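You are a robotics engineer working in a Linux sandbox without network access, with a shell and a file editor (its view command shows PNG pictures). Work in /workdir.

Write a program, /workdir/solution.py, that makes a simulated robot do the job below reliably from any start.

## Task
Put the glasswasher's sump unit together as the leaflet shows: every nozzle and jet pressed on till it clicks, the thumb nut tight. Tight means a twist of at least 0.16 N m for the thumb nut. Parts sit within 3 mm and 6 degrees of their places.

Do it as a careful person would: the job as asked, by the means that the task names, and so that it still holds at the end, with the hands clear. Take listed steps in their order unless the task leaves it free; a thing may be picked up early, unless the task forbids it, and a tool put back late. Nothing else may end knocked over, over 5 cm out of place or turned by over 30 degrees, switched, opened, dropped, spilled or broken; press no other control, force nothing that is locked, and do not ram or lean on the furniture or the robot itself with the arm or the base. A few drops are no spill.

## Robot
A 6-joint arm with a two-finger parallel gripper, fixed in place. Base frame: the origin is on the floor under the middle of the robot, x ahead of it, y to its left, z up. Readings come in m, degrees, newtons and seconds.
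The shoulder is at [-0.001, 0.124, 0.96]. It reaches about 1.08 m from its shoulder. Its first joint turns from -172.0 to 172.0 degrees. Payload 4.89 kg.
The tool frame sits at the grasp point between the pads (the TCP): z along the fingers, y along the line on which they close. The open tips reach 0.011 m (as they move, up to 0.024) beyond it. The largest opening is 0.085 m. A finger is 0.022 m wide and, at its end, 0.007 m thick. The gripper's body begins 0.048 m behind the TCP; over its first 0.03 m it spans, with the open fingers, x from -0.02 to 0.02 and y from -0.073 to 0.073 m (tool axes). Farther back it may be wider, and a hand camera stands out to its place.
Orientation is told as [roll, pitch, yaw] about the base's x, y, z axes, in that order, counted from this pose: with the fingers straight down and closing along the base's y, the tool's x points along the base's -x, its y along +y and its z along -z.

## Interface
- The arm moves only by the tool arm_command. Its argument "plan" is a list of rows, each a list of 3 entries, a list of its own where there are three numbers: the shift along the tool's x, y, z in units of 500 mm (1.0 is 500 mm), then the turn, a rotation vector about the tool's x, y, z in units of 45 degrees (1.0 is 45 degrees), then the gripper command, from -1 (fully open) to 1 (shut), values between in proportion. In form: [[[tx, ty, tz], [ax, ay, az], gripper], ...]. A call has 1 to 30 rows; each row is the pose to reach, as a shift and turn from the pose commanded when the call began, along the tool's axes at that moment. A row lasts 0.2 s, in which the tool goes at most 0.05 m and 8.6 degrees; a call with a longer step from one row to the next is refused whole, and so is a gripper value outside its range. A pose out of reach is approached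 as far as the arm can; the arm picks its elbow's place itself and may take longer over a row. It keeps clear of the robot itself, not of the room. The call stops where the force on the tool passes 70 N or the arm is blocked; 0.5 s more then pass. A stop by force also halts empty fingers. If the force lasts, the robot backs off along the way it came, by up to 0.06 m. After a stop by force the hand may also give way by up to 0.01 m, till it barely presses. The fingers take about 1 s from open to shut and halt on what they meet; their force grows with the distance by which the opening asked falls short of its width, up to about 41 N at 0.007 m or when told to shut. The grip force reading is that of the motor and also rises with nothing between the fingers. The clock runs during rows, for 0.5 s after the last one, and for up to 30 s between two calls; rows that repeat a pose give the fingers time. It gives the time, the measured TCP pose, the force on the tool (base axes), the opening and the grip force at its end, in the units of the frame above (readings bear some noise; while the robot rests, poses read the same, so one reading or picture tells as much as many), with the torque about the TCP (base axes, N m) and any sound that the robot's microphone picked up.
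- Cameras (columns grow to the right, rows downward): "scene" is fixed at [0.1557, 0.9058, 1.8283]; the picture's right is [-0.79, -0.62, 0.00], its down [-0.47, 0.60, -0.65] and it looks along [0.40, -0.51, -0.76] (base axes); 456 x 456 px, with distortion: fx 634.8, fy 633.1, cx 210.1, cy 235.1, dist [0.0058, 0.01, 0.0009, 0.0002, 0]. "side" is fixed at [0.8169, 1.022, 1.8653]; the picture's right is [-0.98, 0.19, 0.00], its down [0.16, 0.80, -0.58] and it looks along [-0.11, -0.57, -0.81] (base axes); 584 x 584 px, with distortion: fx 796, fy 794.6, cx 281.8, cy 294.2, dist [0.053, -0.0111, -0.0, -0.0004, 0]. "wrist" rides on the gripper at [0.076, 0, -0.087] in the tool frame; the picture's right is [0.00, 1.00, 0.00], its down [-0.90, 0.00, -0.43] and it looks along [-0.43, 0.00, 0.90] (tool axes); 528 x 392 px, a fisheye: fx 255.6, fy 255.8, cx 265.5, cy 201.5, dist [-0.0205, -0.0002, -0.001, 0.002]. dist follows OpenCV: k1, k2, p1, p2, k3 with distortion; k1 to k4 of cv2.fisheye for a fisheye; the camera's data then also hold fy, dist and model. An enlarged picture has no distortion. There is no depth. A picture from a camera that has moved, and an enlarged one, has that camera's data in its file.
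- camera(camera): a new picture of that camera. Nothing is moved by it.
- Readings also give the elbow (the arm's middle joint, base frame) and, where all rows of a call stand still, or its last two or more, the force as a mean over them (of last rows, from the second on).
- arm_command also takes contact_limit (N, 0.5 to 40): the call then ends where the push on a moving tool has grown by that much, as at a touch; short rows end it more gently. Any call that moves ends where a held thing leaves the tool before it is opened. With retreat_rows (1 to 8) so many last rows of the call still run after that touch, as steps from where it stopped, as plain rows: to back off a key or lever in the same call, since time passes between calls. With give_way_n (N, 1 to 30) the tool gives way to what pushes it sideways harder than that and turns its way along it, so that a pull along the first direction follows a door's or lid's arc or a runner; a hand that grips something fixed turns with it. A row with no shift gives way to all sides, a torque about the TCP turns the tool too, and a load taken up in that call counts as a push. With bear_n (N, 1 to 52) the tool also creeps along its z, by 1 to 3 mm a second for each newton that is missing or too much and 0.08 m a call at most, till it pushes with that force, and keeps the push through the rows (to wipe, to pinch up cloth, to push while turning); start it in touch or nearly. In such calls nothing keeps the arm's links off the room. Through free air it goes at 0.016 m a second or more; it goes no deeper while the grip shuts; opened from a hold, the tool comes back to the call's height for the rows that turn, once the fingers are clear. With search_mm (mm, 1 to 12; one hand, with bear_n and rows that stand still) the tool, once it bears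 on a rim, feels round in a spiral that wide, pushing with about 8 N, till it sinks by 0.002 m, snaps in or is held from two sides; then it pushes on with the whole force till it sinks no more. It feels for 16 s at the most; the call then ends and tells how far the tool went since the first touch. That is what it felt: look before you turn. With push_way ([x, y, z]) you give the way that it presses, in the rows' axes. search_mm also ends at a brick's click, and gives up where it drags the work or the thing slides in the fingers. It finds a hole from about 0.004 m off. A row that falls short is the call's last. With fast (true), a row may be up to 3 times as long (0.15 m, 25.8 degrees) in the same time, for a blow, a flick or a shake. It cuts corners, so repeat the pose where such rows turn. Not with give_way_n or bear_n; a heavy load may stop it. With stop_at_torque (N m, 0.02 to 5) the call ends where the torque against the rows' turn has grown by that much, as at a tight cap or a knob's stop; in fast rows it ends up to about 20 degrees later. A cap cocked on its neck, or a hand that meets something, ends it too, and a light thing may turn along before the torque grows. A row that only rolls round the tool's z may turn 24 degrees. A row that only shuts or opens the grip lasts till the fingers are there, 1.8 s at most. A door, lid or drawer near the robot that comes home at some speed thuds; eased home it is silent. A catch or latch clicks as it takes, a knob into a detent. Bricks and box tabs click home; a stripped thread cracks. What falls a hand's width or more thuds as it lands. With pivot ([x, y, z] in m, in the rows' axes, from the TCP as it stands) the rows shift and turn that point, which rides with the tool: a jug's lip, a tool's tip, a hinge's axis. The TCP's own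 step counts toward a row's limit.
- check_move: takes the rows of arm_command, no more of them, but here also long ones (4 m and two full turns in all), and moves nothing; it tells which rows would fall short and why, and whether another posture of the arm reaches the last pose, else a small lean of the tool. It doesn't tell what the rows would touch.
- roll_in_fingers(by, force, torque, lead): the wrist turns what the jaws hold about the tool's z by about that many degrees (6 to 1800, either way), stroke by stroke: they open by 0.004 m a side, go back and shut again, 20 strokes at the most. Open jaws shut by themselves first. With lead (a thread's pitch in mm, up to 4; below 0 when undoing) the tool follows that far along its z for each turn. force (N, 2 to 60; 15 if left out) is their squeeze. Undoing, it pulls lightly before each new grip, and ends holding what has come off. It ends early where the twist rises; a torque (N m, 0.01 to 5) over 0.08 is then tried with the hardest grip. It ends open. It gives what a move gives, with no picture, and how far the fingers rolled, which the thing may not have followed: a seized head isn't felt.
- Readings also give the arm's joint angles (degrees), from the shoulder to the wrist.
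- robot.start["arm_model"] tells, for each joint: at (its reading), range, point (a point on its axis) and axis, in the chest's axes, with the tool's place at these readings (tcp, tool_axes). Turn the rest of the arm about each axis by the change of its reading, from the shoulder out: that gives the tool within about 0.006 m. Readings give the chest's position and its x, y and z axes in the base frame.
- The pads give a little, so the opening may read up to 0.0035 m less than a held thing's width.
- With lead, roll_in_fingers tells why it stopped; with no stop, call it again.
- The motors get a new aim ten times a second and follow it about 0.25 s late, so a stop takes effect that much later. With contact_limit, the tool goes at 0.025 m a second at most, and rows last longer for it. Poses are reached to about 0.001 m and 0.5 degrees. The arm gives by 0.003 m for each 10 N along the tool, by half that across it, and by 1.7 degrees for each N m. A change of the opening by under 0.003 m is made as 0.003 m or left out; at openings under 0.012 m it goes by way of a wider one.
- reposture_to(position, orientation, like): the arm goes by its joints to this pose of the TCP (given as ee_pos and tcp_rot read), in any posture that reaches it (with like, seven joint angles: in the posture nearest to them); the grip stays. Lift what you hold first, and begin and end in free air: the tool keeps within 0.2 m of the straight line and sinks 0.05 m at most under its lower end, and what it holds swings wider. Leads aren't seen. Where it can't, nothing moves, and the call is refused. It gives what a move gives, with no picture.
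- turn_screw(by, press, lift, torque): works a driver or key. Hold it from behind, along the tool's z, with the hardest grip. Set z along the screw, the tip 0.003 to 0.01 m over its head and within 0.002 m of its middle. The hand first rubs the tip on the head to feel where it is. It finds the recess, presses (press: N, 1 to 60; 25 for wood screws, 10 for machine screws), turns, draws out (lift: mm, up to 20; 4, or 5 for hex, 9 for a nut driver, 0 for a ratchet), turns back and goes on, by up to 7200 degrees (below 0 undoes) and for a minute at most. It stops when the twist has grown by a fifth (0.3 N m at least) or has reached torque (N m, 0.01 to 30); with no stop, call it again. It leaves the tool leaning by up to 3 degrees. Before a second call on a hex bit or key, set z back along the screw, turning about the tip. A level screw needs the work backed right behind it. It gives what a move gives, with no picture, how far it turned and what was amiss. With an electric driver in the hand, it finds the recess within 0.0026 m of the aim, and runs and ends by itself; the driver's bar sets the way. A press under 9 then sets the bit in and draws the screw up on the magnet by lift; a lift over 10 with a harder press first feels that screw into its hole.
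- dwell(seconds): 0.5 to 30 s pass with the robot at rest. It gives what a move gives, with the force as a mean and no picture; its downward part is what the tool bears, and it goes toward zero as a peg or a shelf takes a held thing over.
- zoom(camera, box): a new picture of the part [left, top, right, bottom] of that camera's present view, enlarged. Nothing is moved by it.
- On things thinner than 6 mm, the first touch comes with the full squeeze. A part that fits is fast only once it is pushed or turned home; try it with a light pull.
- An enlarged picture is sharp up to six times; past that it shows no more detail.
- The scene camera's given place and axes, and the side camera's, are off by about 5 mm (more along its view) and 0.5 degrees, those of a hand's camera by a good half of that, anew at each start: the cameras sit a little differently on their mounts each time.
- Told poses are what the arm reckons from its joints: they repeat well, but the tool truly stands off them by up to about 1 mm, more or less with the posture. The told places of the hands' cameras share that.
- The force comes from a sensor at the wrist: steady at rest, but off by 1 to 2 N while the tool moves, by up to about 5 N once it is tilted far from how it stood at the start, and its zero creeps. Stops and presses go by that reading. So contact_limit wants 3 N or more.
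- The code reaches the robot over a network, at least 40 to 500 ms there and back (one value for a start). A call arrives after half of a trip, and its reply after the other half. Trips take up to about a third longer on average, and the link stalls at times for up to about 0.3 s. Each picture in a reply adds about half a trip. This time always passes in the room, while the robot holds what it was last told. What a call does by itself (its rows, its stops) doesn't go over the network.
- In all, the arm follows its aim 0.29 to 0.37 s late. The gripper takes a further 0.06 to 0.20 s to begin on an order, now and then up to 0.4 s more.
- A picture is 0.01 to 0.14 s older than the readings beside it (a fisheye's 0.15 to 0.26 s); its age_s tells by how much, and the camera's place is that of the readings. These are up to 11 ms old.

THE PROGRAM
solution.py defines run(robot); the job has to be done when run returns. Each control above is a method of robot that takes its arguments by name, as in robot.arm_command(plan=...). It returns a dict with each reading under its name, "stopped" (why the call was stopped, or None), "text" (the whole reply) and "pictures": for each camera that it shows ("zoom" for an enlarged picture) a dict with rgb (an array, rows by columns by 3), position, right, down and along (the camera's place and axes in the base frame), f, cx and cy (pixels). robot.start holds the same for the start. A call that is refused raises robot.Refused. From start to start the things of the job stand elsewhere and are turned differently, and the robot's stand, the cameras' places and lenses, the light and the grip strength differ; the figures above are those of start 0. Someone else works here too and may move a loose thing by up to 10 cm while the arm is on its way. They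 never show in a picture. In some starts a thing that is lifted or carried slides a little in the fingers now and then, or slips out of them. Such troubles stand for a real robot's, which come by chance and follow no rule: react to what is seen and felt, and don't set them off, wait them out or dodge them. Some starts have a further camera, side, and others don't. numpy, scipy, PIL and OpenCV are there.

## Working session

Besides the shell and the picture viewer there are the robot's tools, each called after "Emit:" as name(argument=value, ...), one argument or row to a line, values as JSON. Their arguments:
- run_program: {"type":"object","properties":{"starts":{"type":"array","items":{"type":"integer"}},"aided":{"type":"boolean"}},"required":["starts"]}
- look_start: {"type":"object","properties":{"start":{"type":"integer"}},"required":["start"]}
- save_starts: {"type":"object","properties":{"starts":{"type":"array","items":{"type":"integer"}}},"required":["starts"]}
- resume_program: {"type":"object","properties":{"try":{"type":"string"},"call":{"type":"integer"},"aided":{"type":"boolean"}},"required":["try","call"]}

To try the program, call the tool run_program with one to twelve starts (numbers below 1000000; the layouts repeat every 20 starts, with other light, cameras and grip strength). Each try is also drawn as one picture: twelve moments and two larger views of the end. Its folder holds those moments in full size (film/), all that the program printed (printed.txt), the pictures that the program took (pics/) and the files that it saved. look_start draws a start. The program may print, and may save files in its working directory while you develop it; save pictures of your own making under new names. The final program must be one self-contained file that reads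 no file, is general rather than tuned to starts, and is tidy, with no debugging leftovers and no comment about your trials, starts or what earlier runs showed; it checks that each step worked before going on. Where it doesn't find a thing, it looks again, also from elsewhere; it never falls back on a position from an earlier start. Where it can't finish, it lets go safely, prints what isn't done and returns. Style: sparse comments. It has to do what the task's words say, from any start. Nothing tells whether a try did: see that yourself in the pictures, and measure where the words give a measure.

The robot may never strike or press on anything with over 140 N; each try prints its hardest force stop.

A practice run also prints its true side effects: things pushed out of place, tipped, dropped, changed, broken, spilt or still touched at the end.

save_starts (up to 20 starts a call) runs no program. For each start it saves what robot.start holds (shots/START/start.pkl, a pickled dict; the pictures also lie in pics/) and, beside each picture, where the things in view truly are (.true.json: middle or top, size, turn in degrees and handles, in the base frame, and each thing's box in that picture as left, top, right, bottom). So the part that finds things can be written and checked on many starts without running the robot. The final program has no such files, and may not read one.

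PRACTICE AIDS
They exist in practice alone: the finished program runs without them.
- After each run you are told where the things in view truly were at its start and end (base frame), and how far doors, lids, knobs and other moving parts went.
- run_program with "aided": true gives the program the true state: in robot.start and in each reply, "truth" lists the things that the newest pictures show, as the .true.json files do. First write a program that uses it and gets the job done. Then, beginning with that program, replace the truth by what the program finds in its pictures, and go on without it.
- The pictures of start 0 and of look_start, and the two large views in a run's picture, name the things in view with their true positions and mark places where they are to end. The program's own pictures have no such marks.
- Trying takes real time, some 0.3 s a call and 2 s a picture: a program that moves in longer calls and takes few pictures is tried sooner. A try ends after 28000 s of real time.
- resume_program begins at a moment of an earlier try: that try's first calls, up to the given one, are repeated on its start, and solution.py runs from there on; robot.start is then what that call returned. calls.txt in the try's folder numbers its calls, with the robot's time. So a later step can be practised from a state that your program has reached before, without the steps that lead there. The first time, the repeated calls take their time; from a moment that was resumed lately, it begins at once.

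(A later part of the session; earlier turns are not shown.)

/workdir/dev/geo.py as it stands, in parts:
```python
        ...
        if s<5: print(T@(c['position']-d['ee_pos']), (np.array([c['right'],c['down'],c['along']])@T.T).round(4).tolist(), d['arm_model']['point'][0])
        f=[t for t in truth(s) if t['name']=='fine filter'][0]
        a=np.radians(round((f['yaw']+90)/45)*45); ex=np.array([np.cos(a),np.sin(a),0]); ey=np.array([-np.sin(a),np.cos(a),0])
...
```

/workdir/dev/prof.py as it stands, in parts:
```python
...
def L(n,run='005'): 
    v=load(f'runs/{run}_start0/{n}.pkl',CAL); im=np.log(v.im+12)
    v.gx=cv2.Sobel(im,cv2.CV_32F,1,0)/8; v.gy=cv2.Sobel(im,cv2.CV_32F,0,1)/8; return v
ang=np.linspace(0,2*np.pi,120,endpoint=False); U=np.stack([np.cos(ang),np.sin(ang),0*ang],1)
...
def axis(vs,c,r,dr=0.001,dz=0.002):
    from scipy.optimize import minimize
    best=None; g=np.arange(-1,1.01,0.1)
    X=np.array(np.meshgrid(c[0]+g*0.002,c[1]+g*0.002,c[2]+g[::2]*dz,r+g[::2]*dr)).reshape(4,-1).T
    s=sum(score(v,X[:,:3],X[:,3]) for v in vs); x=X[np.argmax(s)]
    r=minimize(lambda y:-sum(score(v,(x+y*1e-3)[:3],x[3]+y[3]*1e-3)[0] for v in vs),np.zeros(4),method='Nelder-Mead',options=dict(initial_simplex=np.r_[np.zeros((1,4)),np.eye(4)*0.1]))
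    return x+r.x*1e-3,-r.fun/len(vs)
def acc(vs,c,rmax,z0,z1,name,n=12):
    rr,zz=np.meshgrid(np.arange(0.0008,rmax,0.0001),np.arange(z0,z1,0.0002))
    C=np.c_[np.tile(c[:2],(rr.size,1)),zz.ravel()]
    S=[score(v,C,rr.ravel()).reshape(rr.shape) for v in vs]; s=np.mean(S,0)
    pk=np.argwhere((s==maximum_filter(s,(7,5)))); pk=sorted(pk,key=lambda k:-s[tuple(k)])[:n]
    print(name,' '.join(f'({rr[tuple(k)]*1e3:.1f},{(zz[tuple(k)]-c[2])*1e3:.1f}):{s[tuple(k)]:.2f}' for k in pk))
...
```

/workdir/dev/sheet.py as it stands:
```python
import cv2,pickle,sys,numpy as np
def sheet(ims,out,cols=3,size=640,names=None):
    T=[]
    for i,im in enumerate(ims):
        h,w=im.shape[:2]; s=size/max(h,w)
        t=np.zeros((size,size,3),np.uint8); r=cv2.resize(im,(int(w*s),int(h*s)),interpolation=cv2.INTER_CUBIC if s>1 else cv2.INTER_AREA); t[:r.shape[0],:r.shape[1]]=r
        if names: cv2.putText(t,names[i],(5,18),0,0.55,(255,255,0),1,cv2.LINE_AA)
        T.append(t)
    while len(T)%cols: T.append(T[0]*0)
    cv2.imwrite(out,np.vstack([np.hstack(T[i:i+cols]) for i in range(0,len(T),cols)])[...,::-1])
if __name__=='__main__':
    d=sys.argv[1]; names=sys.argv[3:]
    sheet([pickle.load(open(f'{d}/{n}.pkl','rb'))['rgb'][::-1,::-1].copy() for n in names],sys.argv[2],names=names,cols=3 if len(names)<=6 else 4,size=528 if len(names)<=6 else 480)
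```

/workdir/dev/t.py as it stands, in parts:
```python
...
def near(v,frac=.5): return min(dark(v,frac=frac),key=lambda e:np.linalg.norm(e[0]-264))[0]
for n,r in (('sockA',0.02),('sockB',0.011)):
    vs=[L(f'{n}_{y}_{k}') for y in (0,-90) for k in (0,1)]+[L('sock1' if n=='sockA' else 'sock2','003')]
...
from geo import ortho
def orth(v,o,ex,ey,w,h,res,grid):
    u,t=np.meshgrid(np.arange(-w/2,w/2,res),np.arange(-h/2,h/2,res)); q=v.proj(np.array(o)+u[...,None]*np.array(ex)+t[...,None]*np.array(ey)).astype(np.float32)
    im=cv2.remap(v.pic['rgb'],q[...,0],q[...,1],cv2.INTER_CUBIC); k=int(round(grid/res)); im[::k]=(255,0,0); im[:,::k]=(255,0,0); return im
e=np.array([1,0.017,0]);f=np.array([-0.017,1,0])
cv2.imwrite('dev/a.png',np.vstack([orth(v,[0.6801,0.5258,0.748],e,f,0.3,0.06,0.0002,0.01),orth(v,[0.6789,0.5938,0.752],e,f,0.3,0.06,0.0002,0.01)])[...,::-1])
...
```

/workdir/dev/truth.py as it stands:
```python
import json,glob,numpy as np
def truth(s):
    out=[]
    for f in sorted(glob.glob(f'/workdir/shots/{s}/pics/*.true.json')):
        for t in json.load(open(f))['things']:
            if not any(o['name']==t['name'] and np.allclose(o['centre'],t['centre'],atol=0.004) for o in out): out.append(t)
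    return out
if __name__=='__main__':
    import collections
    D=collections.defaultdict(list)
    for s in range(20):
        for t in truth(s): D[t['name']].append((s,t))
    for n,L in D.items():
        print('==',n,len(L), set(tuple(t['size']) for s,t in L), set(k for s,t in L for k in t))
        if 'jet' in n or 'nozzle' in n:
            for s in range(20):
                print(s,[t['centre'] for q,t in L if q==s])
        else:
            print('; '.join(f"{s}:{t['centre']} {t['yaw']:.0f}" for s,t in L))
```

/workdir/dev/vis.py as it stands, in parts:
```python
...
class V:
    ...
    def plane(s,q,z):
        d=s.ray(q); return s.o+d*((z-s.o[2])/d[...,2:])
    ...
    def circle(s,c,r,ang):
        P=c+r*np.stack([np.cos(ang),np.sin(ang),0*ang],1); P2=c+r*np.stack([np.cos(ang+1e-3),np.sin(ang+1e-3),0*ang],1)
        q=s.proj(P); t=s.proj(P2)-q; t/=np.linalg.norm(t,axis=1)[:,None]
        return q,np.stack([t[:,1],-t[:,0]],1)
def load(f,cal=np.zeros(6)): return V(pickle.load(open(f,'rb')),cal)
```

View /workdir/dev/a.png

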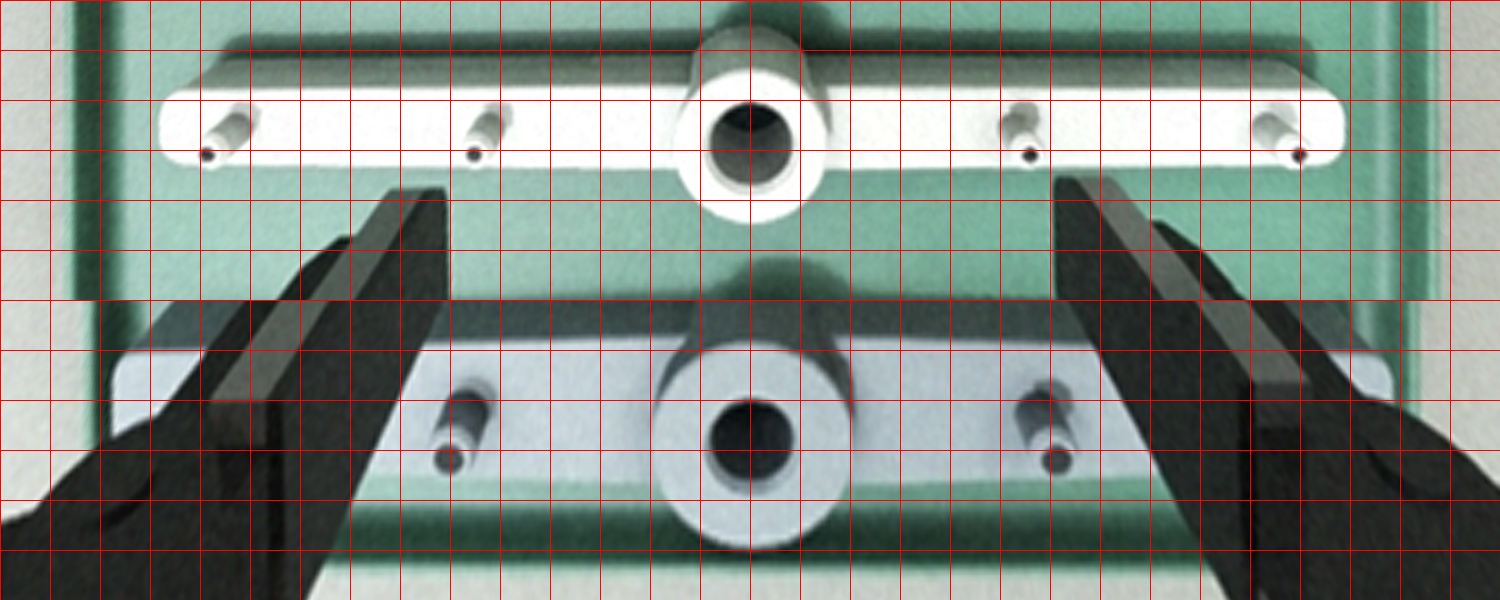

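```bash
cd /workdir; python3 - <<'E'
s=open('dev/t.py').read()
head=s[:s.index("for n,r in (('sockA'")]+s[s.index('def orth'):s.index('e=np.array([1,0.017')]
open('dev/t2.py','w').write(head+'''
vs=[L(f'sockA_{y}_{k}') for y in (0,-90) for k in (0,1)]+[L('sock1','003')]
c=vs[0].plane(near(vs[0],.2),0.7427); x,s=axis(vs,c,0.02); print(x*1000,s); acc(vs,x,0.033,0.736,0.76,'A')
ims=[]
def side(v,c,w=0.04):
    d=np.array(c)-v.o; d/=np.linalg.norm(d); ex=np.cross(d,[0,0,1]); ex/=np.linalg.norm(ex)
    ims.append(orth(v,c,ex,[0,0,-1],w,w,w/640,w/8))
v=L('pipe','003'); x,s=axis([v],[0.533,-0.24,0.7695],0.016,dr=0.0001,dz=0.001); print(x*1000,s); acc([v],x,0.018,0.72,0.772,'pipe')
v=L('rinsepeg','003'); x,s=axis([v],[0.7353,0.5268,0.7495],0.002,dz=0.0001); print(x*1000,s); acc([v],x,0.006,0.738,0.75,'rpeg')
v=L('washpeg','003'); x,s=axis([v],[0.7391,0.5949,0.7535],0.003,dz=0.0001); print(x*1000,s); acc([v,L('wp2_-90_1')],x,0.006,0.738,0.754,'wpeg')
def rings(v,c,L_):
    im=v.pic['rgb'].copy(); im=cv2.resize(im,None,fx=2,fy=2,interpolation=cv2.INTER_CUBIC)
    for r,z in L_:
        q,_=v.circle(np.array(c)*1e-3+[0,0,z*1e-3],r*1e-3,ang[::2])
        for p in q: cv2.circle(im,tuple(np.round((p*2+0.5)*16).astype(int)),24,(255,0,255),-1,cv2.LINE_AA,4)
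    ims.append(im[::-1,::-1][130:-130,130:-130].copy())
rings(L('nozzle','003'),[496.9,130.58,720.5],[(7,16),(9.6,11.5),(9.6,0)])
rings(L('jet','003'),[502.05,-3.73,720.7],[(4.5,16),(7.2,11.5),(7.2,0)])
rings(L('nut','003'),[702.49,-55.54,727],[(14,20),(16.6,17),(16.6,0)])
rings(L('strainer','003'),[824.81,201.93,721.4],[(25,26),(25,24),(21,2),(19,0),(6,38.8),(6,26)])
rings(L('washhub2','003'),[678.91,593.75,727.4],[(20.5,23.4),(20.5,20),(18,14),(18,0),(8.5,23)])
rings(L('rinsehub2','003'),[680.09,525.75,727.3],[(15.5,19.2),(15.5,15),(14,0),(8.5,18.7)])
sheet(ims,'dev/a.png',3,640)
''')
E
python3 dev/t2.py
```

```text
[616.80862008 326.29271622 743.16740992  20.34554247] 0.9020240320221934
A (20.3,0.0):0.90 (25.7,11.4):0.72 (27.6,13.6):0.71 (29.7,13.4):0.60 (29.1,10.0):0.44 (25.8,-0.8):0.40 (24.7,2.6):0.39 (28.0,16.8):0.39 (30.5,1.2):0.38 (30.5,2.0):0.38 (31.3,5.4):0.37 (31.2,1.8):0.36
[ 533.6301372  -240.16074031  768.51081444   16.03659008] 0.7730954264898231
pipe (12.5,1.1):0.82 (16.0,-0.1):0.77 (14.8,2.5):0.49 (13.4,-1.1):0.47 (13.4,3.5):0.46 (14.7,-3.3):0.39 (16.3,-45.5):0.39 (16.1,-46.7):0.38 (15.8,-47.5):0.38 (1.4,-23.5):0.36 (16.2,-5.9):0.31 (16.0,-5.1):0.31
[735.32990723 526.8267936  749.45509638   1.58181633] 0.9382797579356382
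rpeg (1.6,-0.1):0.94 (3.5,-1.3):0.49 (3.1,-1.9):0.39 (1.5,-4.1):0.27 (2.7,-9.5):0.26 (1.0,-4.7):0.25 (3.5,-8.1):0.23 (1.9,-10.5):0.21 (5.9,-5.1):0.19 (1.5,-11.1):0.19 (4.3,-2.5):0.18 (3.6,-2.7):0.18
[739.3342726  595.33004322 753.48066379   3.07747198] 0.9209100271497074
wpeg (3.1,0.3):0.87 (4.7,-1.5):0.51 (5.1,-0.9):0.47 (4.5,-8.7):0.38 (0.8,-2.9):0.21 (1.1,-13.5):0.19 (2.5,-11.5):0.19 (2.3,-10.7):0.19 (2.2,-3.9):0.17 (1.9,-3.9):0.17 (2.6,-4.3):0.16 (0.8,-4.7):0.16
```

View /workdir/dev/a.png

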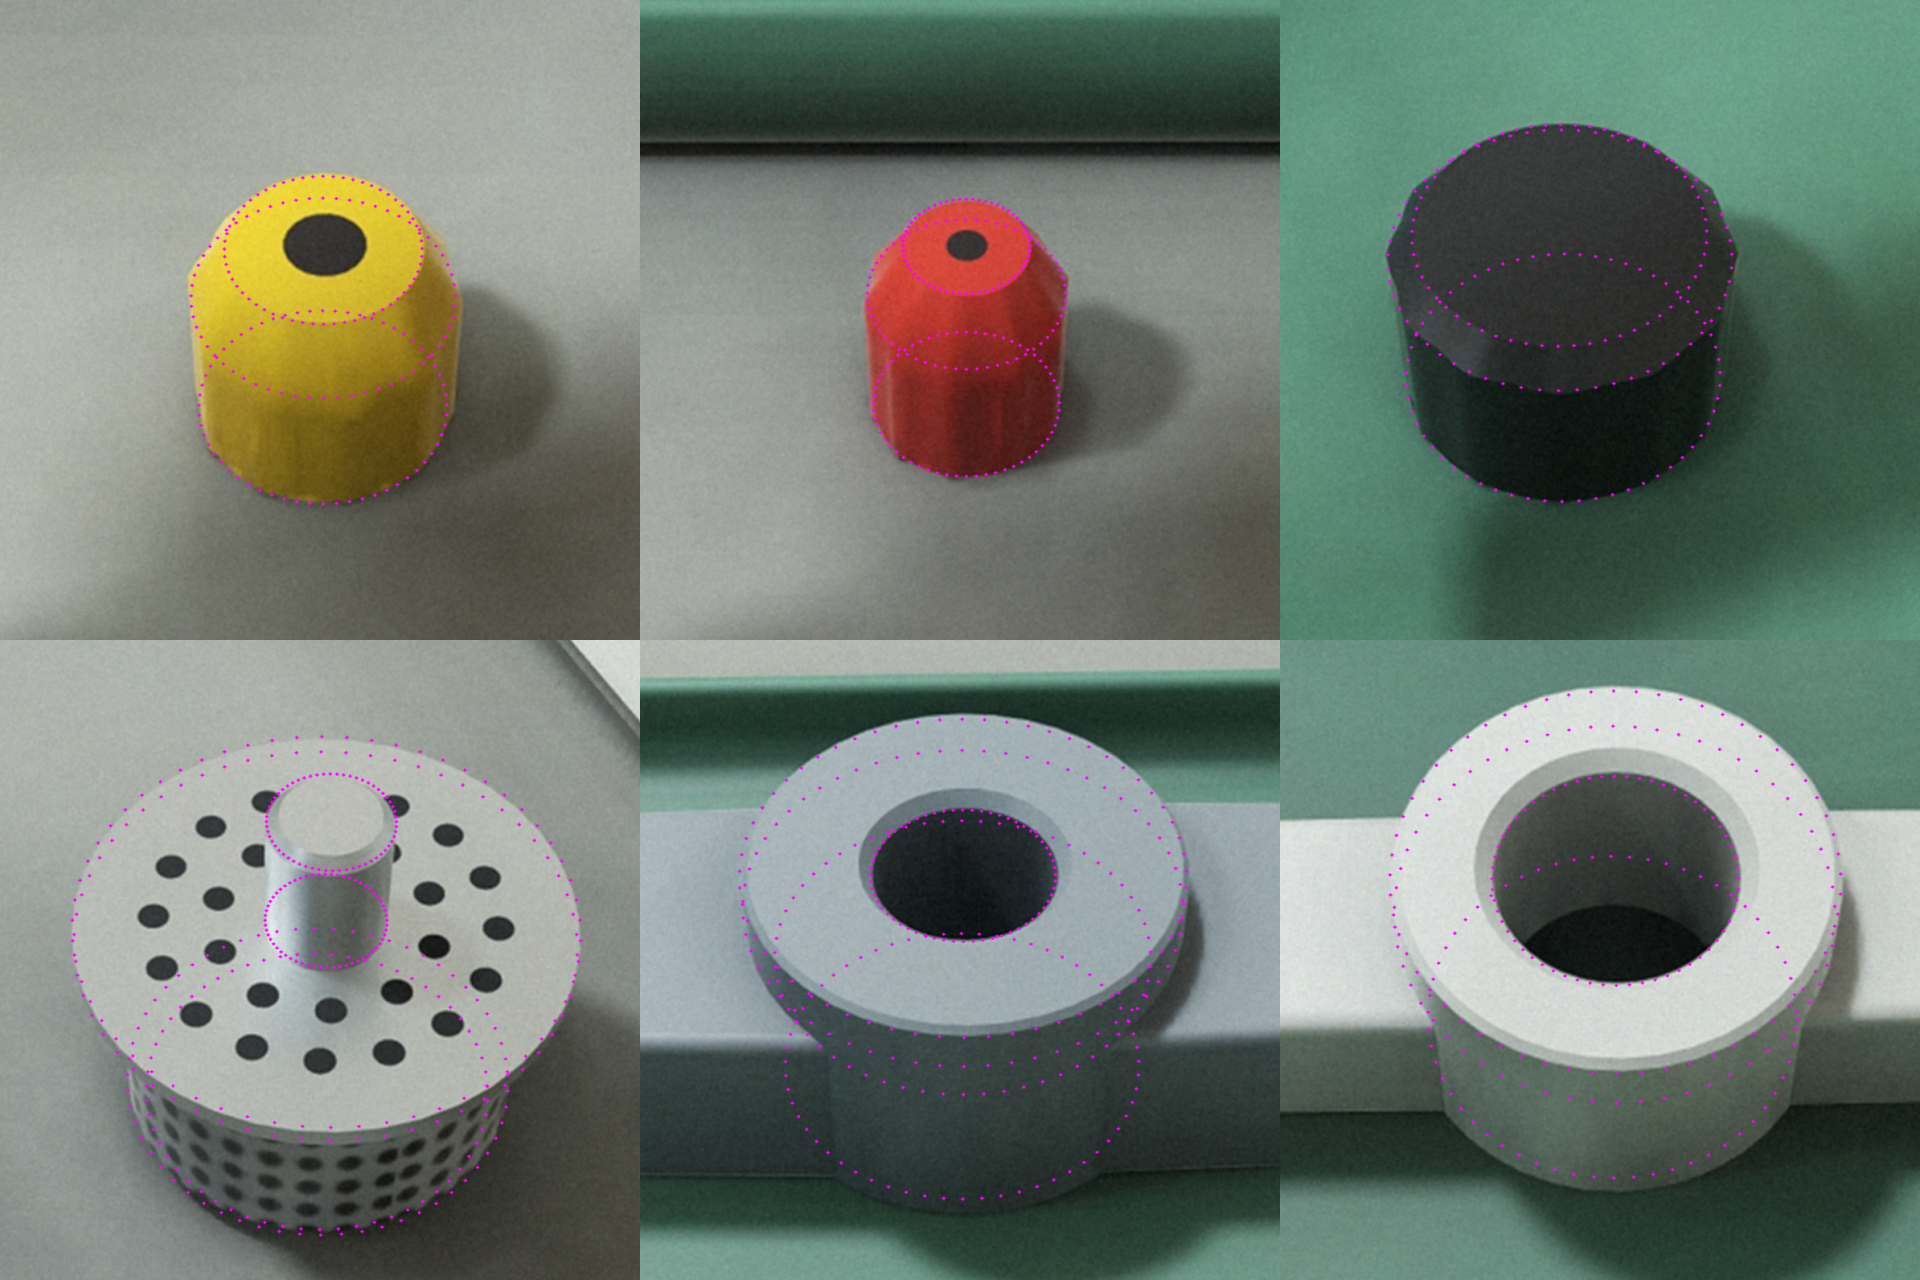

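```bash
mkdir -p /workdir/src; cd /workdir; cat > src/a_base.py <<'E'
"""Assembles the glasswasher's sump unit in the order of its leaflet."""
from dataclasses import dataclass

import cv2
import numpy as np
from scipy import ndimage
from scipy.optimize import least_squares
from scipy.spatial.transform import Rotation

MM = 1e-3
UP = np.array([0.0, 0.0, 1.0])


class Failed(Exception):
    """A step that can't be finished."""


class Retry(Exception):
    """A step that has to begin again with a new look."""


def unit(v):
    return v / np.maximum(np.linalg.norm(v, axis=-1, keepdims=True), 1e-12)


def turn(vector):
    return Rotation.from_rotvec(vector).as_matrix()


def level(yaw):
    return turn(UP * np.radians(yaw))


def heading(v):
    return np.degrees(np.arctan2(v[1], v[0]))


def wrap(angle, period=360):
    return (angle + period / 2) % period - period / 2


def apart(a, b):
    return float(np.hypot(a[0] - b[0], a[1] - b[1]))


def tilt(axes):
    return float(np.degrees(np.arccos(np.clip(axes[2, 2], -1, 1))))


def hand_axes(yaw, lean=0.0):
    """Fingers down, camera behind them as seen along yaw; lean tips the wrist to the camera's side."""
    return level(yaw) @ turn([0, -np.radians(lean), 0]) @ np.diag([-1.0, 1.0, -1.0])


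E
cat > src/c_view.py <<'E'
class View:
    """A picture with its camera; mount corrects the told place and axes of the hand camera."""

    def __init__(self, picture, mount=np.zeros(6)):
        self.picture = picture
        self.rgb = np.ascontiguousarray(picture["rgb"])
        self.smooth = cv2.GaussianBlur(self.rgb.astype(np.float32), (0, 0), 1.0)
        self.focal = np.array([picture["f"], picture.get("fy", picture["f"])])
        self.middle = np.array([picture["cx"], picture["cy"]])
        self.told = Rotation.from_matrix([picture[k] for k in ("right", "down", "along")]).as_matrix()
        self.remount(mount)

    def remount(self, mount):
        self.axes = turn(mount[3:]) @ self.told
        self.eye = np.asarray(self.picture["position"]) + mount[:3] @ self.told

    def project(self, points):
        v = (points - self.eye) @ self.axes.T
        k = self.picture.get("dist")
        if self.picture.get("model") == "fisheye":
            t = np.arctan2(np.linalg.norm(v[..., :2], axis=-1), v[..., 2])[..., None]
            xy = unit(v[..., :2]) * t * np.polyval([*k[::-1], 1], t * t)
        else:
            xy = v[..., :2] / np.maximum(v[..., 2:], 1e-3)
            if k is not None:
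                xy = xy * np.polyval([k[1], k[0], 1], np.minimum((xy * xy).sum(-1, keepdims=True), 1))
        return self.middle + self.focal * xy

    def ray(self, pixel):
        return np.append((pixel - self.middle) / self.focal, 1) @ self.axes

    def at_height(self, ray, z):
        return self.eye + ray * (z - self.eye[2]) / ray[2]

    def shows(self, pixels, margin=2):
        return ((pixels >= margin) & (pixels < np.array(self.rgb.shape[1::-1]) - 1 - margin)).all(-1)

    def colours(self, points):
        return sample(self.smooth, self.project(points))


def sample(image, pixels):
    where = np.asarray(pixels, np.float32)
    values = cv2.remap(image, where if where.ndim == 3 else where[None], None, cv2.INTER_LINEAR,
                       borderMode=cv2.BORDER_REPLICATE)
    return values if where.ndim == 3 else values[0]


def grid(centre, axes, half_x, half_y, step):
    x, y = np.meshgrid(np.arange(-half_x, half_x, step), np.arange(-half_y, half_y, step), indexing="ij")
    return centre + x[..., None] * axes[:, 0] + y[..., None] * axes[:, 1]


def hsv(rgb):
    """Hue in degrees, saturation from 0 to 1, and brightness."""
    rgb = np.asarray(rgb, np.float32)
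    return np.moveaxis(cv2.cvtColor(rgb.reshape(-1, 1, 3), cv2.COLOR_RGB2HSV).reshape(rgb.shape), -1, 0)


def is_green(rgb):
    hue, saturation, value = hsv(rgb)
    return (hue > 95) & (hue < 175) & (saturation > 0.2) & (value > 25)


E
cat > dev/t.py <<'E'
import sys,pickle; sys.path.insert(0,'dev')
exec(open('src/a_base.py').read()+open('src/c_view.py').read())
from truth import truth
from sheet import sheet
ims=[]
for s in range(20):
    d=pickle.load(open(f'shots/{s}/start.pkl','rb'))
    vs=[View(d['pictures'][k]) for k in ('scene','wrist')]
    ms=[cv2.morphologyEx(is_green(v.smooth).astype(np.float32),cv2.MORPH_OPEN,np.ones((3,3))) for v in vs]
    best=[]
    for z in np.arange(0.5,0.95,0.005):
        P=grid(np.array([0.5,0,z]),np.eye(3),0.6,1.0,0.01)
        G=[]
        for v,m in zip(vs,ms):
            q=v.project(P); G.append((sample(m,q)>0.5)&v.shows(q))
        best.append(((G[0]&G[1]).sum()/max(1,(G[0]|G[1]).sum()),z,G,P))
    sc,z,G,P=max(best,key=lambda b:b[0])
    l,n=ndimage.label(G[0]|G[1]); keep=[k for k in range(1,n+1) if (l==k).sum()>150]
    pts=P[np.isin(l,keep)][:,:2].astype(np.float32); r=cv2.minAreaRect(pts)
    print(s,round(sc,2),round(z,3),len(keep),np.round(r[0],3),np.round(r[1],2),round(r[2]),truth(s)[0]['centre'])
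    ims.append((np.dstack([G[0],G[1],np.isin(l,keep)])*255).astype(np.uint8)[::-1,::-1].copy())
sheet(ims,'dev/a.png',7,200)
E
python3 dev/t.py
```

```text
0 0.51 0.74 2 [0.68  0.235] [0.3  0.81] 0 [0.666, 0.241, 0.799]
1 0.55 0.73 2 [0.735 0.13 ] [0.8  0.31] 90 [0.704, 0.136, 0.799]
2 0.55 0.725 2 [0.575 0.035] [0.3  0.79] 1 [0.567, 0.034, 0.799]
3 0.6 0.74 2 [0.607 0.174] [0.3  0.79] 1 [0.617, 0.184, 0.799]
4 0.64 0.695 2 [0.575 0.15 ] [0.88 0.33] 90 [0.567, 0.134, 0.799]
5 0.45 0.74 2 [0.671 0.194] [0.31 0.79] 1 [0.667, 0.184, 0.799]
6 0.75 0.73 2 [0.625 0.13 ] [0.8  0.29] 90 [0.621, 0.151, 0.799]
7 0.64 0.725 2 [0.615 0.133] [0.31 0.81] 2 [0.617, 0.134, 0.799]
8 0.47 0.73 2 [ 0.678 -0.408] [0.79 0.3 ] 45 [0.686, -0.403, 0.799]
9 0.65 0.735 2 [0.681 0.035] [0.83 0.31] 89 [0.664, 0.045, 0.799]
10 0.6 0.74 2 [0.681 0.089] [0.82 0.33] 89 [0.667, 0.084, 0.799]
11 0.67 0.725 2 [0.63  0.125] [0.81 0.3 ] 90 [0.617, 0.134, 0.799]
12 0.66 0.745 2 [0.585 0.234] [0.79 0.3 ] 89 [0.567, 0.234, 0.799]
13 0.76 0.715 2 [ 0.594 -0.069] [0.85 0.32] 88 [0.556, -0.051, 0.799]
14 0.52 0.735 2 [0.784 0.193] [0.81 0.3 ] 89 [0.748, 0.194, 0.799]
15 0.47 0.72 3 [ 0.57 -0.27] [1.1  0.45] 57 [0.496, -0.377, 0.799]
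16 0.69 0.73 2 [0.645 0.23 ] [0.81 0.32] 88 [0.617, 0.234, 0.799]
17 0.72 0.735 2 [0.667 0.035] [0.3  0.81] 1 [0.667, 0.034, 0.799]
18 0.71 0.725 2 [0.64  0.085] [0.82 0.31] 89 [0.617, 0.084, 0.799]
19 0.65 0.73 3 [ 0.751 -0.05 ] [1.37 0.53] 62 [0.603, -0.256, 0.799]
```

View /workdir/dev/a.png

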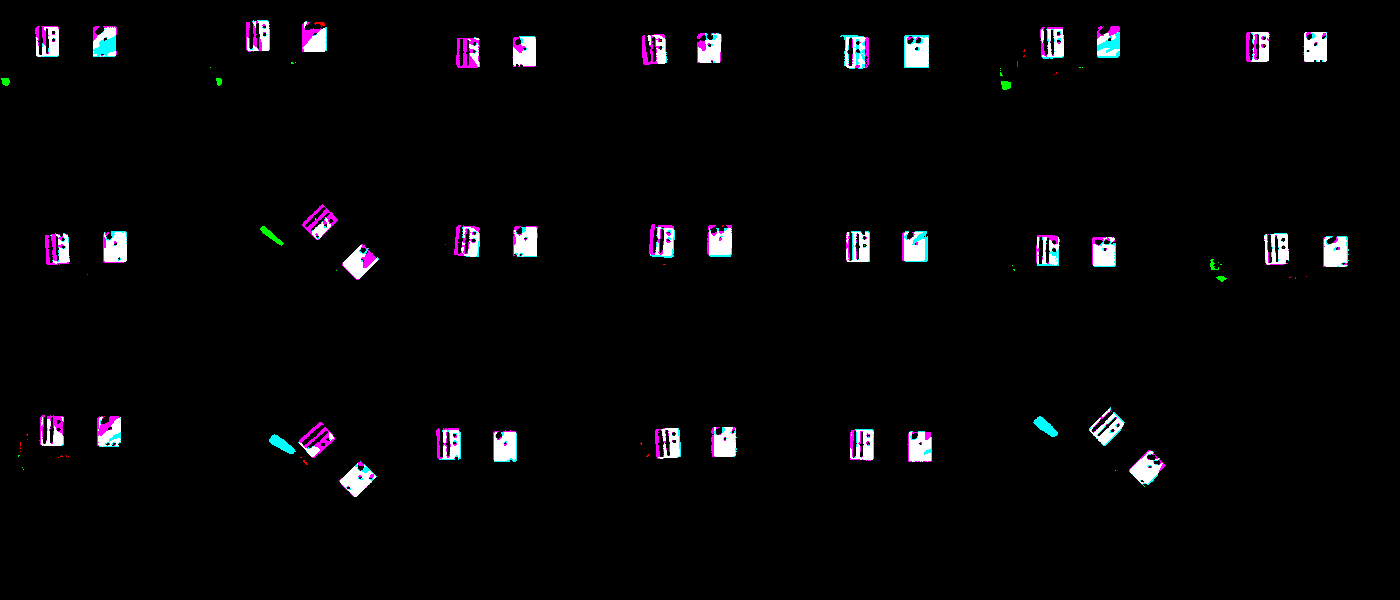

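```bash
cd /workdir; cat > src/b_shapes.py <<'E'
class Lathe:
    """A solid of revolution: its outline as (radius, height) in mm, about an upright axis at (x, y)."""

    def __init__(self, profile, x=0.0, y=0.0, lowest=0.0):
        self.profile = np.array(profile, float) * MM
        self.origin = np.array([x, y, 0.0]) * MM
        self.lowest = lowest * MM
        cells = np.round(self.profile * 1e4).astype(np.int32)
        body = np.zeros(cells.max(0)[::-1] + 3, np.uint8)
        cv2.fillPoly(body, [cells + [0, 1]], 1)
        self.body = cv2.erode(body, np.ones((3, 3)))

    def edges(self, eye):
        """Points and tangents of the rims and flanks that are visible from eye."""
        eye = eye - self.origin
        points, tangents = [], []
        for r, z in self.profile:
            if r > 0 and z >= self.lowest:
                a = np.linspace(0, 2 * np.pi, int(np.clip(r / MM * 6, 24, 56)), endpoint=False)
                points.append(np.c_[r * np.cos(a), r * np.sin(a), z + 0 * a])
                tangents.append(np.c_[-np.sin(a), np.cos(a), 0 * a])
        for (r0, z0), (r1, z1) in zip(self.profile, self.profile[1:]):
            if z0 - z1 > 3.5 * MM and z1 >= self.lowest:
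                cosine = (r0 + (r1 - r0) * (eye[2] - z0) / (z1 - z0)) / max(np.hypot(*eye[:2]), 1e-9)
                for side in (-1, 1) if abs(cosine) < 0.8 else ():
                    a = np.arctan2(eye[1], eye[0]) + side * np.arccos(cosine)
                    ends = np.outer([r0, r1], [np.cos(a), np.sin(a), 0]) + np.outer([z0, z1], UP)
                    line = np.linspace(*ends, int(min((z0 - z1) / MM, 24)) + 2)[1:-1]
                    points.append(line)
                    tangents.append(np.tile(unit(ends[1] - ends[0]), (len(line), 1)))
        points, tangents = np.vstack(points), np.vstack(tangents)
        way = points[:, None] + unit(eye - points)[:, None] * np.geomspace(0.5 * MM, 0.1, 48)[:, None]
        rows = np.clip(way[..., 2] * 1e4 + 1.5, 0, self.body.shape[0] - 1).astype(int)
        columns = np.clip(np.hypot(way[..., 0], way[..., 1]) * 1e4 + 0.5, 0, self.body.shape[1] - 1).astype(int)
        visible = ~self.body[rows, columns].any(1)
        return points[visible] + self.origin, tangents[visible]


def sleeve(radius, height, lowest=0.0):
    return Lathe([(8.5, 1.2), (8.5, height - 1.25), (9.75, height), (radius - 0.65, height),
                  (radius, height - 0.65), (radius, 0.65)], lowest=lowest)


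def peg(x, radius, hole, top):
    return Lathe([(0, top), (hole, top), (radius, top - 1.25), (radius, top - 8), (0, top - 8)], x, lowest=top - 2)


def socket(hole, bore):
    return Lathe([(0, 22), (hole, 22), (bore, 22), (bore, 33.7), (bore + 2, 35.8), (bore + 4.1, 35.6),
                  (bore + 4.5, 18), (0, 18)], lowest=20)


PLATE_HALF = (0.105, 0.14)
PLATE_TOP, SOCKET_FLOOR, SOCKET_RIM, SHOULDER, SHAFT_END, SPINDLE_TOP = 0.018, 0.022, 0.036, 0.076, 0.146, 0.158
FILTER_SEAT, PIPE_SEAT = np.array([-0.05, 0.085, 0.0]), np.array([-0.05, -0.085, 0.0])
FILTER_SOCKET, PIPE_SOCKET = [socket(20.3, 25.6)], [socket(11.4, 16.6)]
SPINDLE = [Lathe([(0, 157.6), (3.6, 157.6), (5, 155.8), (5, 146), (6.5, 146), (8, 144.4), (8, 76), (18, 76),
                  (18, 26), (0, 26)], lowest=70)]
WASH_PEGS, RINSE_PEGS = (-115, -60, 60, 115), (-108, -55, 55, 108)
TRAY_FLOOR, TRAY_RIM = 0.006, 0.018


@dataclass(frozen=True, eq=False)
class Kind:
    """A kind of part; the fingers take it where it is width wide, their tips hold_at above its foot."""
    name: str
    count: int
    colour: str
    radius: float
    height: float
    width: float
    hold_at: float
    shape: list
    pegs: tuple = ()


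PIPE = Kind("overflow pipe", 1, "black", 0.016, 0.05, 0.032, 0.022,
            [Lathe([(12.5, 0), (12.5, 48.8), (14.8, 50), (16, 47.8), (16, 2)], lowest=1)])
FILTER = Kind("fine filter", 1, "blue", 0.025, 0.036, 0.05, 0.018,
              [Lathe([(21.7, 0), (21.7, 34.6), (22.9, 36), (24.95, 35.3), (25, 1.5)], lowest=1)])
STRAINER = Kind("scrap strainer", 1, "grey", 0.025, 0.04, 0.012, 0.028,
                [Lathe([(0, 40), (4.8, 40), (6, 38.8), (6, 26), (25, 26), (25, 24), (21, 23), (21, 0), (0, 0)],
                       lowest=25)])
RING = Kind("bearing ring", 2, "white", 0.016, 0.005, 0.032, -0.001, [sleeve(16, 5)])
WASH_ARM = Kind("wash arm", 1, "grey", 0.0205, 0.0244, 0.041, 0.01,
                [sleeve(20.45, 24.4, 18)] + [peg(x, 5, 3.1, 26.1) for x in WASH_PEGS], WASH_PEGS)
NOZZLE = Kind("wash nozzle", 4, "yellow", 0.01, 0.016, 0.0195, 0.002,
              [Lathe([(0, 16.2), (2.9, 16.2), (7, 16), (9.65, 12), (9.65, 0), (0, 0)])])
BUSH = Kind("spacer bush", 1, "brass", 0.013, 0.016, 0.026, 0.003, [sleeve(12.95, 16)])
RINSE_ARM = Kind("rinse arm", 1, "white", 0.0155, 0.02, 0.031, 0.004,
                 [sleeve(15.5, 20, 14)] + [peg(x, 3.5, 1.6, 22.1) for x in RINSE_PEGS], RINSE_PEGS)
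NUT = Kind("thumb nut", 1, "black", 0.017, 0.02, 0.033, 0.004,
           [Lathe([(0, 20), (14, 20), (16.6, 16.9), (16.6, 0), (0, 0)])])
JET = Kind("rinse jet", 4, "red", 0.0075, 0.016, 0.0145, 0.002,
           [Lathe([(0, 16.2), (1.4, 16.2), (4.5, 16), (7.2, 12), (7.2, 0), (0, 0)])])
KINDS = (PIPE, FILTER, STRAINER, RING, WASH_ARM, NOZZLE, BUSH, RINSE_ARM, NUT, JET)


@dataclass(eq=False)
class Pose:
    """The middle of a thing's foot, its axes as columns, and the share of its edges that a picture bore out."""
    at: np.ndarray
    axes: np.ndarray
    quality: float = 0.0

    def point(self, offset):
        return self.at + np.asarray(offset) @ self.axes.T

    def shifted(self, offset):
        return Pose(self.point(offset), self.axes, self.quality)


E
cat > src/d_fit.py <<'E'
def outline(view, shape, pose, margin=2):
    """The shape's visible edges: their points in the room, their pixels and their normals in the picture."""
    parts = [lathe.edges((view.eye - pose.at) @ pose.axes) for lathe in shape]
    points = pose.point(np.vstack([p for p, _ in parts]))
    pixels = view.project(points)
    along = unit(view.project(points + 1e-5 * np.vstack([t for _, t in parts]) @ pose.axes.T) - pixels)
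    shown = view.shows(pixels, margin)
    return points[shown], pixels[shown], np.c_[along[:, 1], -along[:, 0]][shown]


def edge_field(image):
    """The direction of the edge at each pixel, as a doubled angle, weighted from 0 to 1 by its contrast."""
    image = np.log(image + 15)
    gx, gy = (cv2.Sobel(image, cv2.CV_32F, *order) / 8 for order in ((1, 0), (0, 1)))
    field = np.dstack([(gx * gx - gy * gy).sum(2), 2 * (gx * gy).sum(2)])
    size = np.sqrt(np.linalg.norm(field, axis=2, keepdims=True)) + 1e-6
    return field / (size * (size + 0.04))


def slide(view, shape, pose, search):
    """The pose at the same height, within search, whose outline best matches the picture."""
    points, pixels, normals = outline(view, shape, pose)
    if len(points) < 20:
        return pose
    middle = points.mean(0)
    span = int(np.clip(search * view.focal[0] / ((middle - view.eye) @ view.axes[2]), 2, 160))
    field = edge_field(view.smooth)
    field = cv2.GaussianBlur(field, (0, 0), 0.8) - 0.7 * cv2.GaussianBlur(field, (0, 0), 5)
    field = np.pad(field, ((span, span + 1), (span, span + 1), (0, 0)))
    score = np.zeros((2 * span + 1, 2 * span + 1), np.float32)
    for (u, v), (nx, ny) in zip(np.round(pixels).astype(int), normals):
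        score += field[v:v + 2 * span + 1, u:u + 2 * span + 1] @ np.float32([nx * nx - ny * ny, 2 * nx * ny])
    shift = np.array(np.unravel_index(score.argmax(), score.shape))[::-1] - span
    return Pose(pose.at + view.at_height(view.ray(view.project(middle) + shift), middle[2]) - middle, pose.axes)


def nearest_edges(view, pixels, normals, reach):
    """How far along each normal the picture has an edge, and how clear it is, from 0 to 1."""
    steps = np.arange(-reach - 1, reach + 1.1, 0.5)
    line = pixels[:, None] + steps[:, None] * normals[:, None]
    sideways = (normals[:, ::-1] * [1, -1])[:, None]
    profile = np.mean([sample(view.smooth, line + s * sideways) for s in (-1.5, 0, 1.5)], 0)
    slope = np.linalg.norm(profile[:, 2:] - profile[:, :-2], axis=2)
    before, here, after, steps = slope[:, :-2], slope[:, 1:-1], slope[:, 2:], steps[2:-2]
    peaks = here * (here >= before) * (here > after)
    best = np.arange(len(pixels)), np.argmax(np.sqrt(peaks) * np.exp(-0.5 * (steps / reach) ** 2), 1)
    fine = (before - after)[best] / np.minimum((before - 2 * here + after)[best], -1e-6)
    return steps[best[1]] + 0.25 * np.clip(fine, -1, 1), np.clip((peaks[best] - 1.5) / 3, 0, 1)


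def fit(view, shape, pose, search=0.006, rise=0.0, sway=0.0, spin=0.0):
    """Refines a pose on a picture's edges; rise (m), sway and spin (degrees) say how unsure the rest of it is."""
    if search:
        pose = slide(view, shape, pose, search)
    doubt = np.maximum([0.01, 0.01, rise, *np.radians([sway, sway, spin])], 1e-7)
    moved = np.zeros(6)
    for reach in (5, 4, 3, 2, 2, 2):
        points, pixels, normals = outline(view, shape, pose, reach + 2)
        if len(points) < 20:
            return Pose(pose.at, pose.axes)
        offsets, clear = nearest_edges(view, pixels, normals, reach)
        pivot = pose.point(UP * ((points.mean(0) - pose.at) @ pose.axes[:, 2]))
        nudges = [*np.eye(3), *(np.cross(axis, points - pivot) for axis in np.eye(3))]
        slopes = np.stack([((view.project(points + 1e-6 * n) - pixels) * normals).sum(1) for n in nudges], 1) * 1e6
        step = np.zeros(6)
        for _ in range(5):
            weights = 0.2 * clear / (1 + ((offsets - slopes @ step) / (0.3 * reach)) ** 2) ** 2
            step = np.linalg.solve(slopes.T * weights @ slopes + np.diag(doubt ** -2),
                                   slopes.T * weights @ offsets - moved / doubt ** 2)
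        moved += step
        quality = np.mean(clear * (np.abs(offsets - slopes @ step) < 1.2))
        pose = Pose(pivot + step[:3] + turn(step[3:]) @ (pose.at - pivot), turn(step[3:]) @ pose.axes, quality)
    return pose


def dark_discs(view):
    """The middle and the radius, in pixels, of each dark round patch."""
    grey = view.smooth.max(2)
    dark = (grey < 0.38 * cv2.morphologyEx(grey, cv2.MORPH_CLOSE, np.ones((121, 121)))).astype(np.uint8)
    dark = cv2.morphologyEx(dark, cv2.MORPH_OPEN, cv2.getStructuringElement(cv2.MORPH_ELLIPSE, (11, 11)))
    for contour in cv2.findContours(dark, cv2.RETR_EXTERNAL, cv2.CHAIN_APPROX_NONE)[0]:
        middle, radius = cv2.minEnclosingCircle(contour)
        if cv2.contourArea(contour) > 0.65 * np.pi * radius ** 2:
            yield np.array(middle), radius


def find_plate(view):
    """The plate, from the two drain holes whose distance gives its height."""
    best = None
    discs = list(dark_discs(view))
    for large, large_radius in discs:
        for small, small_radius in discs:
            if 1.3 < large_radius / small_radius < 2.4 and 6 < apart(large, small) / large_radius < 11:
                a, b = (view.at_height(view.ray(pixel), view.eye[2] - 1) - view.eye for pixel in (large, small))
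                axes = level(heading(a - b) - 90)
                hole = view.eye + a * apart(FILTER_SEAT, PIPE_SEAT) / apart(a, b)
                pose = fit(view, PLATE, Pose(hole - axes @ FILTER_SEAT - UP * SOCKET_FLOOR, axes), 0, 0.01, 0, 2)
                if pose.quality > (best.quality if best else 0.4):
                    best = pose
    return best


E
python3 - <<'E'
s=open('/workdir/src/b_shapes.py').read()
s=s.replace("def socket(hole, bore):","def socket(hole, bore, seat):").replace("(bore + 4.5, 18), (0, 18)], lowest=20)","(bore + 4.5, 18), (0, 18)], *seat[:2] / MM, lowest=20)")
s=s.replace("[socket(20.3, 25.6)], [socket(11.4, 16.6)]","[socket(20.3, 25.6, FILTER_SEAT)], [socket(11.4, 16.6, PIPE_SEAT)]")
s=s.replace("WASH_PEGS, RINSE_PEGS =","PLATE = FILTER_SOCKET + PIPE_SOCKET + SPINDLE\nWASH_PEGS, RINSE_PEGS =")
open('/workdir/src/b_shapes.py','w').write(s)
E
cat > dev/lib.py <<'E'
import sys,pickle,glob,json,os; sys.path.insert(0,'/workdir/dev')
exec(''.join(open(f).read() for f in sorted(glob.glob('/workdir/src/*.py'))))
from truth import truth
from sheet import sheet
np.set_printoptions(suppress=True,linewidth=200,precision=4)
def pic(f):
    f=f.rsplit('.',1)[0]; d=json.load(open(f+'.json')); d={k:(np.array(v) if isinstance(v,list) else v) for k,v in d.items()}
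    d['rgb']=cv2.imread(f+'.png')[...,::-1].copy(); return d
def draw(view,items,scale=1):
    im=cv2.resize(view.rgb,None,fx=scale,fy=scale,interpolation=cv2.INTER_CUBIC)
    for shape,pose in items:
        for p in outline(view,shape,pose)[1]: cv2.circle(im,tuple(np.round((p*scale+(scale-1)/2)*16).astype(int)),14,(255,0,255),-1,cv2.LINE_AA,4)
    return im
E
cat > dev/t.py <<'E'
from lib import *
import time
CAL=np.array([1.40,-1.0,1.4,0.8,-0.4,0])*1e-3
ims=[];names=[]
for shape,at,files,yaw in [(SPINDLE,[.666,.241,.7207],['5/spin_0_0','5/spin_0_1','5/spin_-90_0','5/spin_-90_1','3/spindle2'],0),
   (FILTER_SOCKET,[.666,.241,.7207],['5/sockA_0_0','5/sockA_0_1','5/sockA_-90_0','3/sock1'],-.25),(PIPE_SOCKET,[.666,.241,.7207],['5/sockB_0_0','5/sockB_0_1','5/sockB_-90_0','3/sock2'],-.25),
   (NOZZLE.shape,[.497,.13,.7205],['5/nozzle_0_0','5/nozzle_0_1','3/nozzle'],0),(JET.shape,[.502,-.004,.7207],['5/jet_0_0','5/jet_0_1','3/jet'],0),
   (NUT.shape,[.702,-.055,.727],['5/nut_0_0','5/nut_0_1','3/nut'],0),(BUSH.shape,[.507,.227,.721],['5/bush_0_1','3/bush'],0),(FILTER.shape,[.775,.006,.727],['5/filter_90_0','5/filter_90_1','3/filter'],0),
   (STRAINER.shape,[.824,.201,.7214],['5/strainer_60_0','5/strainer_60_1','3/strainer'],0),(PIPE.shape,[.533,-.24,.7207],['3/pipe'],0),(RING.shape,[.691,.459,.7352],['4/cal4','4/cal7','4/cal8'],0),
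   (WASH_ARM.shape,[.679,.593,.7273],['5/washhub_0_0','5/washhub_0_1','3/washhub2','3/wash'],1),(RINSE_ARM.shape,[.68,.525,.7273],['5/rinsehub_0_0','5/rinsehub_0_1','3/rinsehub2','3/wash'],1)]:
    for f in files:
        v=View(pickle.load(open(f'runs/00{f[0]}_start0/{f[2:]}.pkl','rb')),CAL); t=time.time()
        p=fit(v,shape,Pose(np.array(at)+[.003,-.002,0],level(yaw)),0.008); t=time.time()-t
        q=fit(v,shape,p,0,0.003,3,2 if f=='3/wash' else 0)
        print(f'{f:18}',(p.at*1000).round(2),round(p.quality,2),'| free',((q.at-p.at)*1000).round(2),np.degrees(q.axes[:2,2]).round(1),round(heading(q.axes[:,0]),2),round(q.quality,2),round(t,2))
    ims.append(draw(v,[(shape,q)]))
sheet(ims,'dev/a.png',4,480)
E
python3 dev/t.py
```

```text
5/spin_0_0         [666.08 241.03 720.7 ] 0.83 | free [ 0.6   0.19 -0.29] [-0.2 -0.1] -0.0 0.99 0.07
5/spin_0_1         [666.02 241.05 720.7 ] 0.8 | free [-0.06  0.26 -0.22] [ 0.1 -0.1] 0.0 0.82 0.07
5/spin_-90_0       [666.   240.94 720.7 ] 0.86 | free [ 0.39  0.09 -0.66] [-0.2 -0. ] -0.0 0.98 0.07
5/spin_-90_1       [665.96 241.4  720.7 ] 0.83 | free [ 0.43  0.69 -0.35] [-0.2 -0.4] -0.0 0.85 0.07
3/spindle2         [666.08 241.05 720.7 ] 0.8 | free [ 0.21  0.26 -0.43] [ 0.  -0.1] -0.0 0.81 0.07
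5/sockA_0_0        [666.45 241.25 720.7 ] 0.95 | free [0.16 0.02 0.19] [-0.2 -0.1] -0.25 0.95 0.07
5/sockA_0_1        [666.57 241.41 720.7 ] 0.88 | free [-0.07 -0.19  0.7 ] [-0.1  0. ] -0.25 0.91 0.07
5/sockA_-90_0      [666.31 241.   720.7 ] 0.86 | free [0.18 0.11 0.04] [-0.3 -0.2] -0.25 0.85 0.07
3/sock1            [666.75 241.09 720.7 ] 0.58 | free [-0.4  -0.06  0.66] [-0.3 -0. ] -0.25 0.84 0.07
5/sockB_0_0        [666.6  241.24 720.7 ] 0.9 | free [-0.03 -0.17 -0.14] [-0.4 -0.3] -0.25 0.91 0.04
5/sockB_0_1        [666.56 241.25 720.7 ] 0.92 | free [ 0.16 -0.01  0.06] [-0.1 -0.2] -0.25 0.93 0.08
5/sockB_-90_0      [666.38 240.96 720.7 ] 0.86 | free [-0.07  0.    0.01] [-0.2 -0.4] -0.25 0.88 0.07
3/sock2            [666.61 240.87 720.7 ] 0.9 | free [0.2  0.01 0.11] [-0.2 -0. ] -0.25 0.89 0.07
5/nozzle_0_0       [496.91 130.62 720.5 ] 0.7 | free [0.05 0.02 0.36] [-0.2 -0. ] -0.0 0.7 0.07
5/nozzle_0_1       [496.9  130.53 720.5 ] 0.72 | free [ 0.14  0.03 -0.06] [-0.4 -0.1] 0.0 0.75 0.07
3/nozzle           [497.08 130.45 720.5 ] 0.66 | free [-0.12  0.02  0.22] [-0.4 -0. ] 0.0 0.7 0.07
5/jet_0_0          [502.05  -3.72 720.7 ] 0.72 | free [-0.05  0.    0.4 ] [0.2 0. ] -0.0 0.73 0.04
5/jet_0_1          [502.08  -3.74 720.7 ] 0.69 | free [-0.05  0.11  0.15] [-0.3 -0.4] -0.0 0.67 0.04
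3/jet              [501.88  -3.8  720.7 ] 0.67 | free [-0.07  0.06  0.18] [-0.4 -0.2] -0.0 0.7 0.07
5/nut_0_0          [702.53 -55.55 727.  ] 0.68 | free [-0.01  0.03 -0.32] [-0. -0.] -0.0 0.69 0.07
5/nut_0_1          [702.27 -55.26 727.  ] 0.6 | free [ 0.11  0.01 -0.12] [-0.1 -0.1] -0.0 0.59 0.04
3/nut              [702.54 -55.75 727.  ] 0.66 | free [-0.39  0.06  0.4 ] [-0.  -0.2] -0.0 0.66 0.05
5/bush_0_1         [507.11 226.77 721.  ] 0.83 | free [-0.15  0.02  0.23] [-0.2 -0. ] -0.0 0.83 0.08
3/bush             [507.17 226.86 721.  ] 0.87 | free [-0.09  0.02  0.14] [-0.3 -0.1] -0.0 0.87 0.06
5/filter_90_0      [775.38   6.51 727.  ] 0.99 | free [ 0.07 -0.16  0.17] [-0.1  0.3] 0.0 0.99 0.04
5/filter_90_1      [775.39   6.65 727.  ] 0.83 | free [0.1  0.04 0.03] [-0.2 -0.1] -0.0 0.82 0.04
3/filter           [775.89   6.73 727.  ] 0.72 | free [-0.3  -0.06  0.59] [-0.2  0. ] 0.0 0.85 0.04
5/strainer_60_0    [824.78 201.86 721.4 ] 0.91 | free [ 0.14  0.09 -0.4 ] [-0.2 -0.1] -0.0 0.95 0.04
5/strainer_60_1    [824.75 202.   721.4 ] 0.98 | free [ 0.12  0.07 -0.02] [-0.2 -0.1] -0.0 0.98 0.05
3/strainer         [824.5  201.54 721.4 ] 0.89 | free [ 0.26  0.26 -0.26] [-0.2 -0.1] -0.0 0.9 0.04
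3/pipe             [ 533.63 -240.15  720.7 ] 0.68 | free [-0.52  0.18  0.57] [ 0.3 -0.1] 0.0 0.73 0.05
4/cal4             [691.06 459.94 735.2 ] 0.81 | free [-0.02  0.01  0.08] [-0.1 -0.1] -0.0 0.81 0.05
4/cal7             [691.32 460.2  735.2 ] 0.96 | free [-0.03 -0.01 -0.02] [0.5 0.1] 0.0 0.92 0.05
4/cal8             [691.22 460.03 735.2 ] 0.87 | free [-0.07  0.    0.09] [-0.2 -0.1] -0.0 0.87 0.07
5/washhub_0_0      [679.13 593.92 727.3 ] 0.92 | free [-0.02  0.05 -0.24] [ 0.1 -0.1] 1.0 0.92 0.07
5/washhub_0_1      [678.86 593.68 727.3 ] 0.81 | free [ 0.17  0.03 -0.11] [-0.2 -0.1] 1.0 0.8 0.07
3/washhub2         [679.11 593.79 727.3 ] 0.9 | free [ 0.06 -0.39  0.42] [-0.1 -0.2] 1.0 0.93 0.08
3/wash             [679.28 593.87 727.3 ] 0.62 | free [ 0.11  0.35 -0.27] [-0.4 -0.1] 1.0 0.6 0.09
5/rinsehub_0_0     [680.04 525.61 727.3 ] 0.89 | free [0.03 0.06 0.02] [-0.1 -0.2] 1.0 0.9 0.05
5/rinsehub_0_1     [679.95 525.86 727.3 ] 0.87 | free [-0.18  0.05  0.25] [-0.1 -0.1] 1.0 0.87 0.06
3/rinsehub2        [680.19 525.92 727.3 ] 0.83 | free [ 0.02 -0.19  0.44] [-0.1 -0.2] 1.0 0.86 0.06
3/wash             [680.3  526.02 727.3 ] 0.78 | free [ 0.01 -0.18  0.04] [-0.2  0.4] 0.86 0.79 0.06
```

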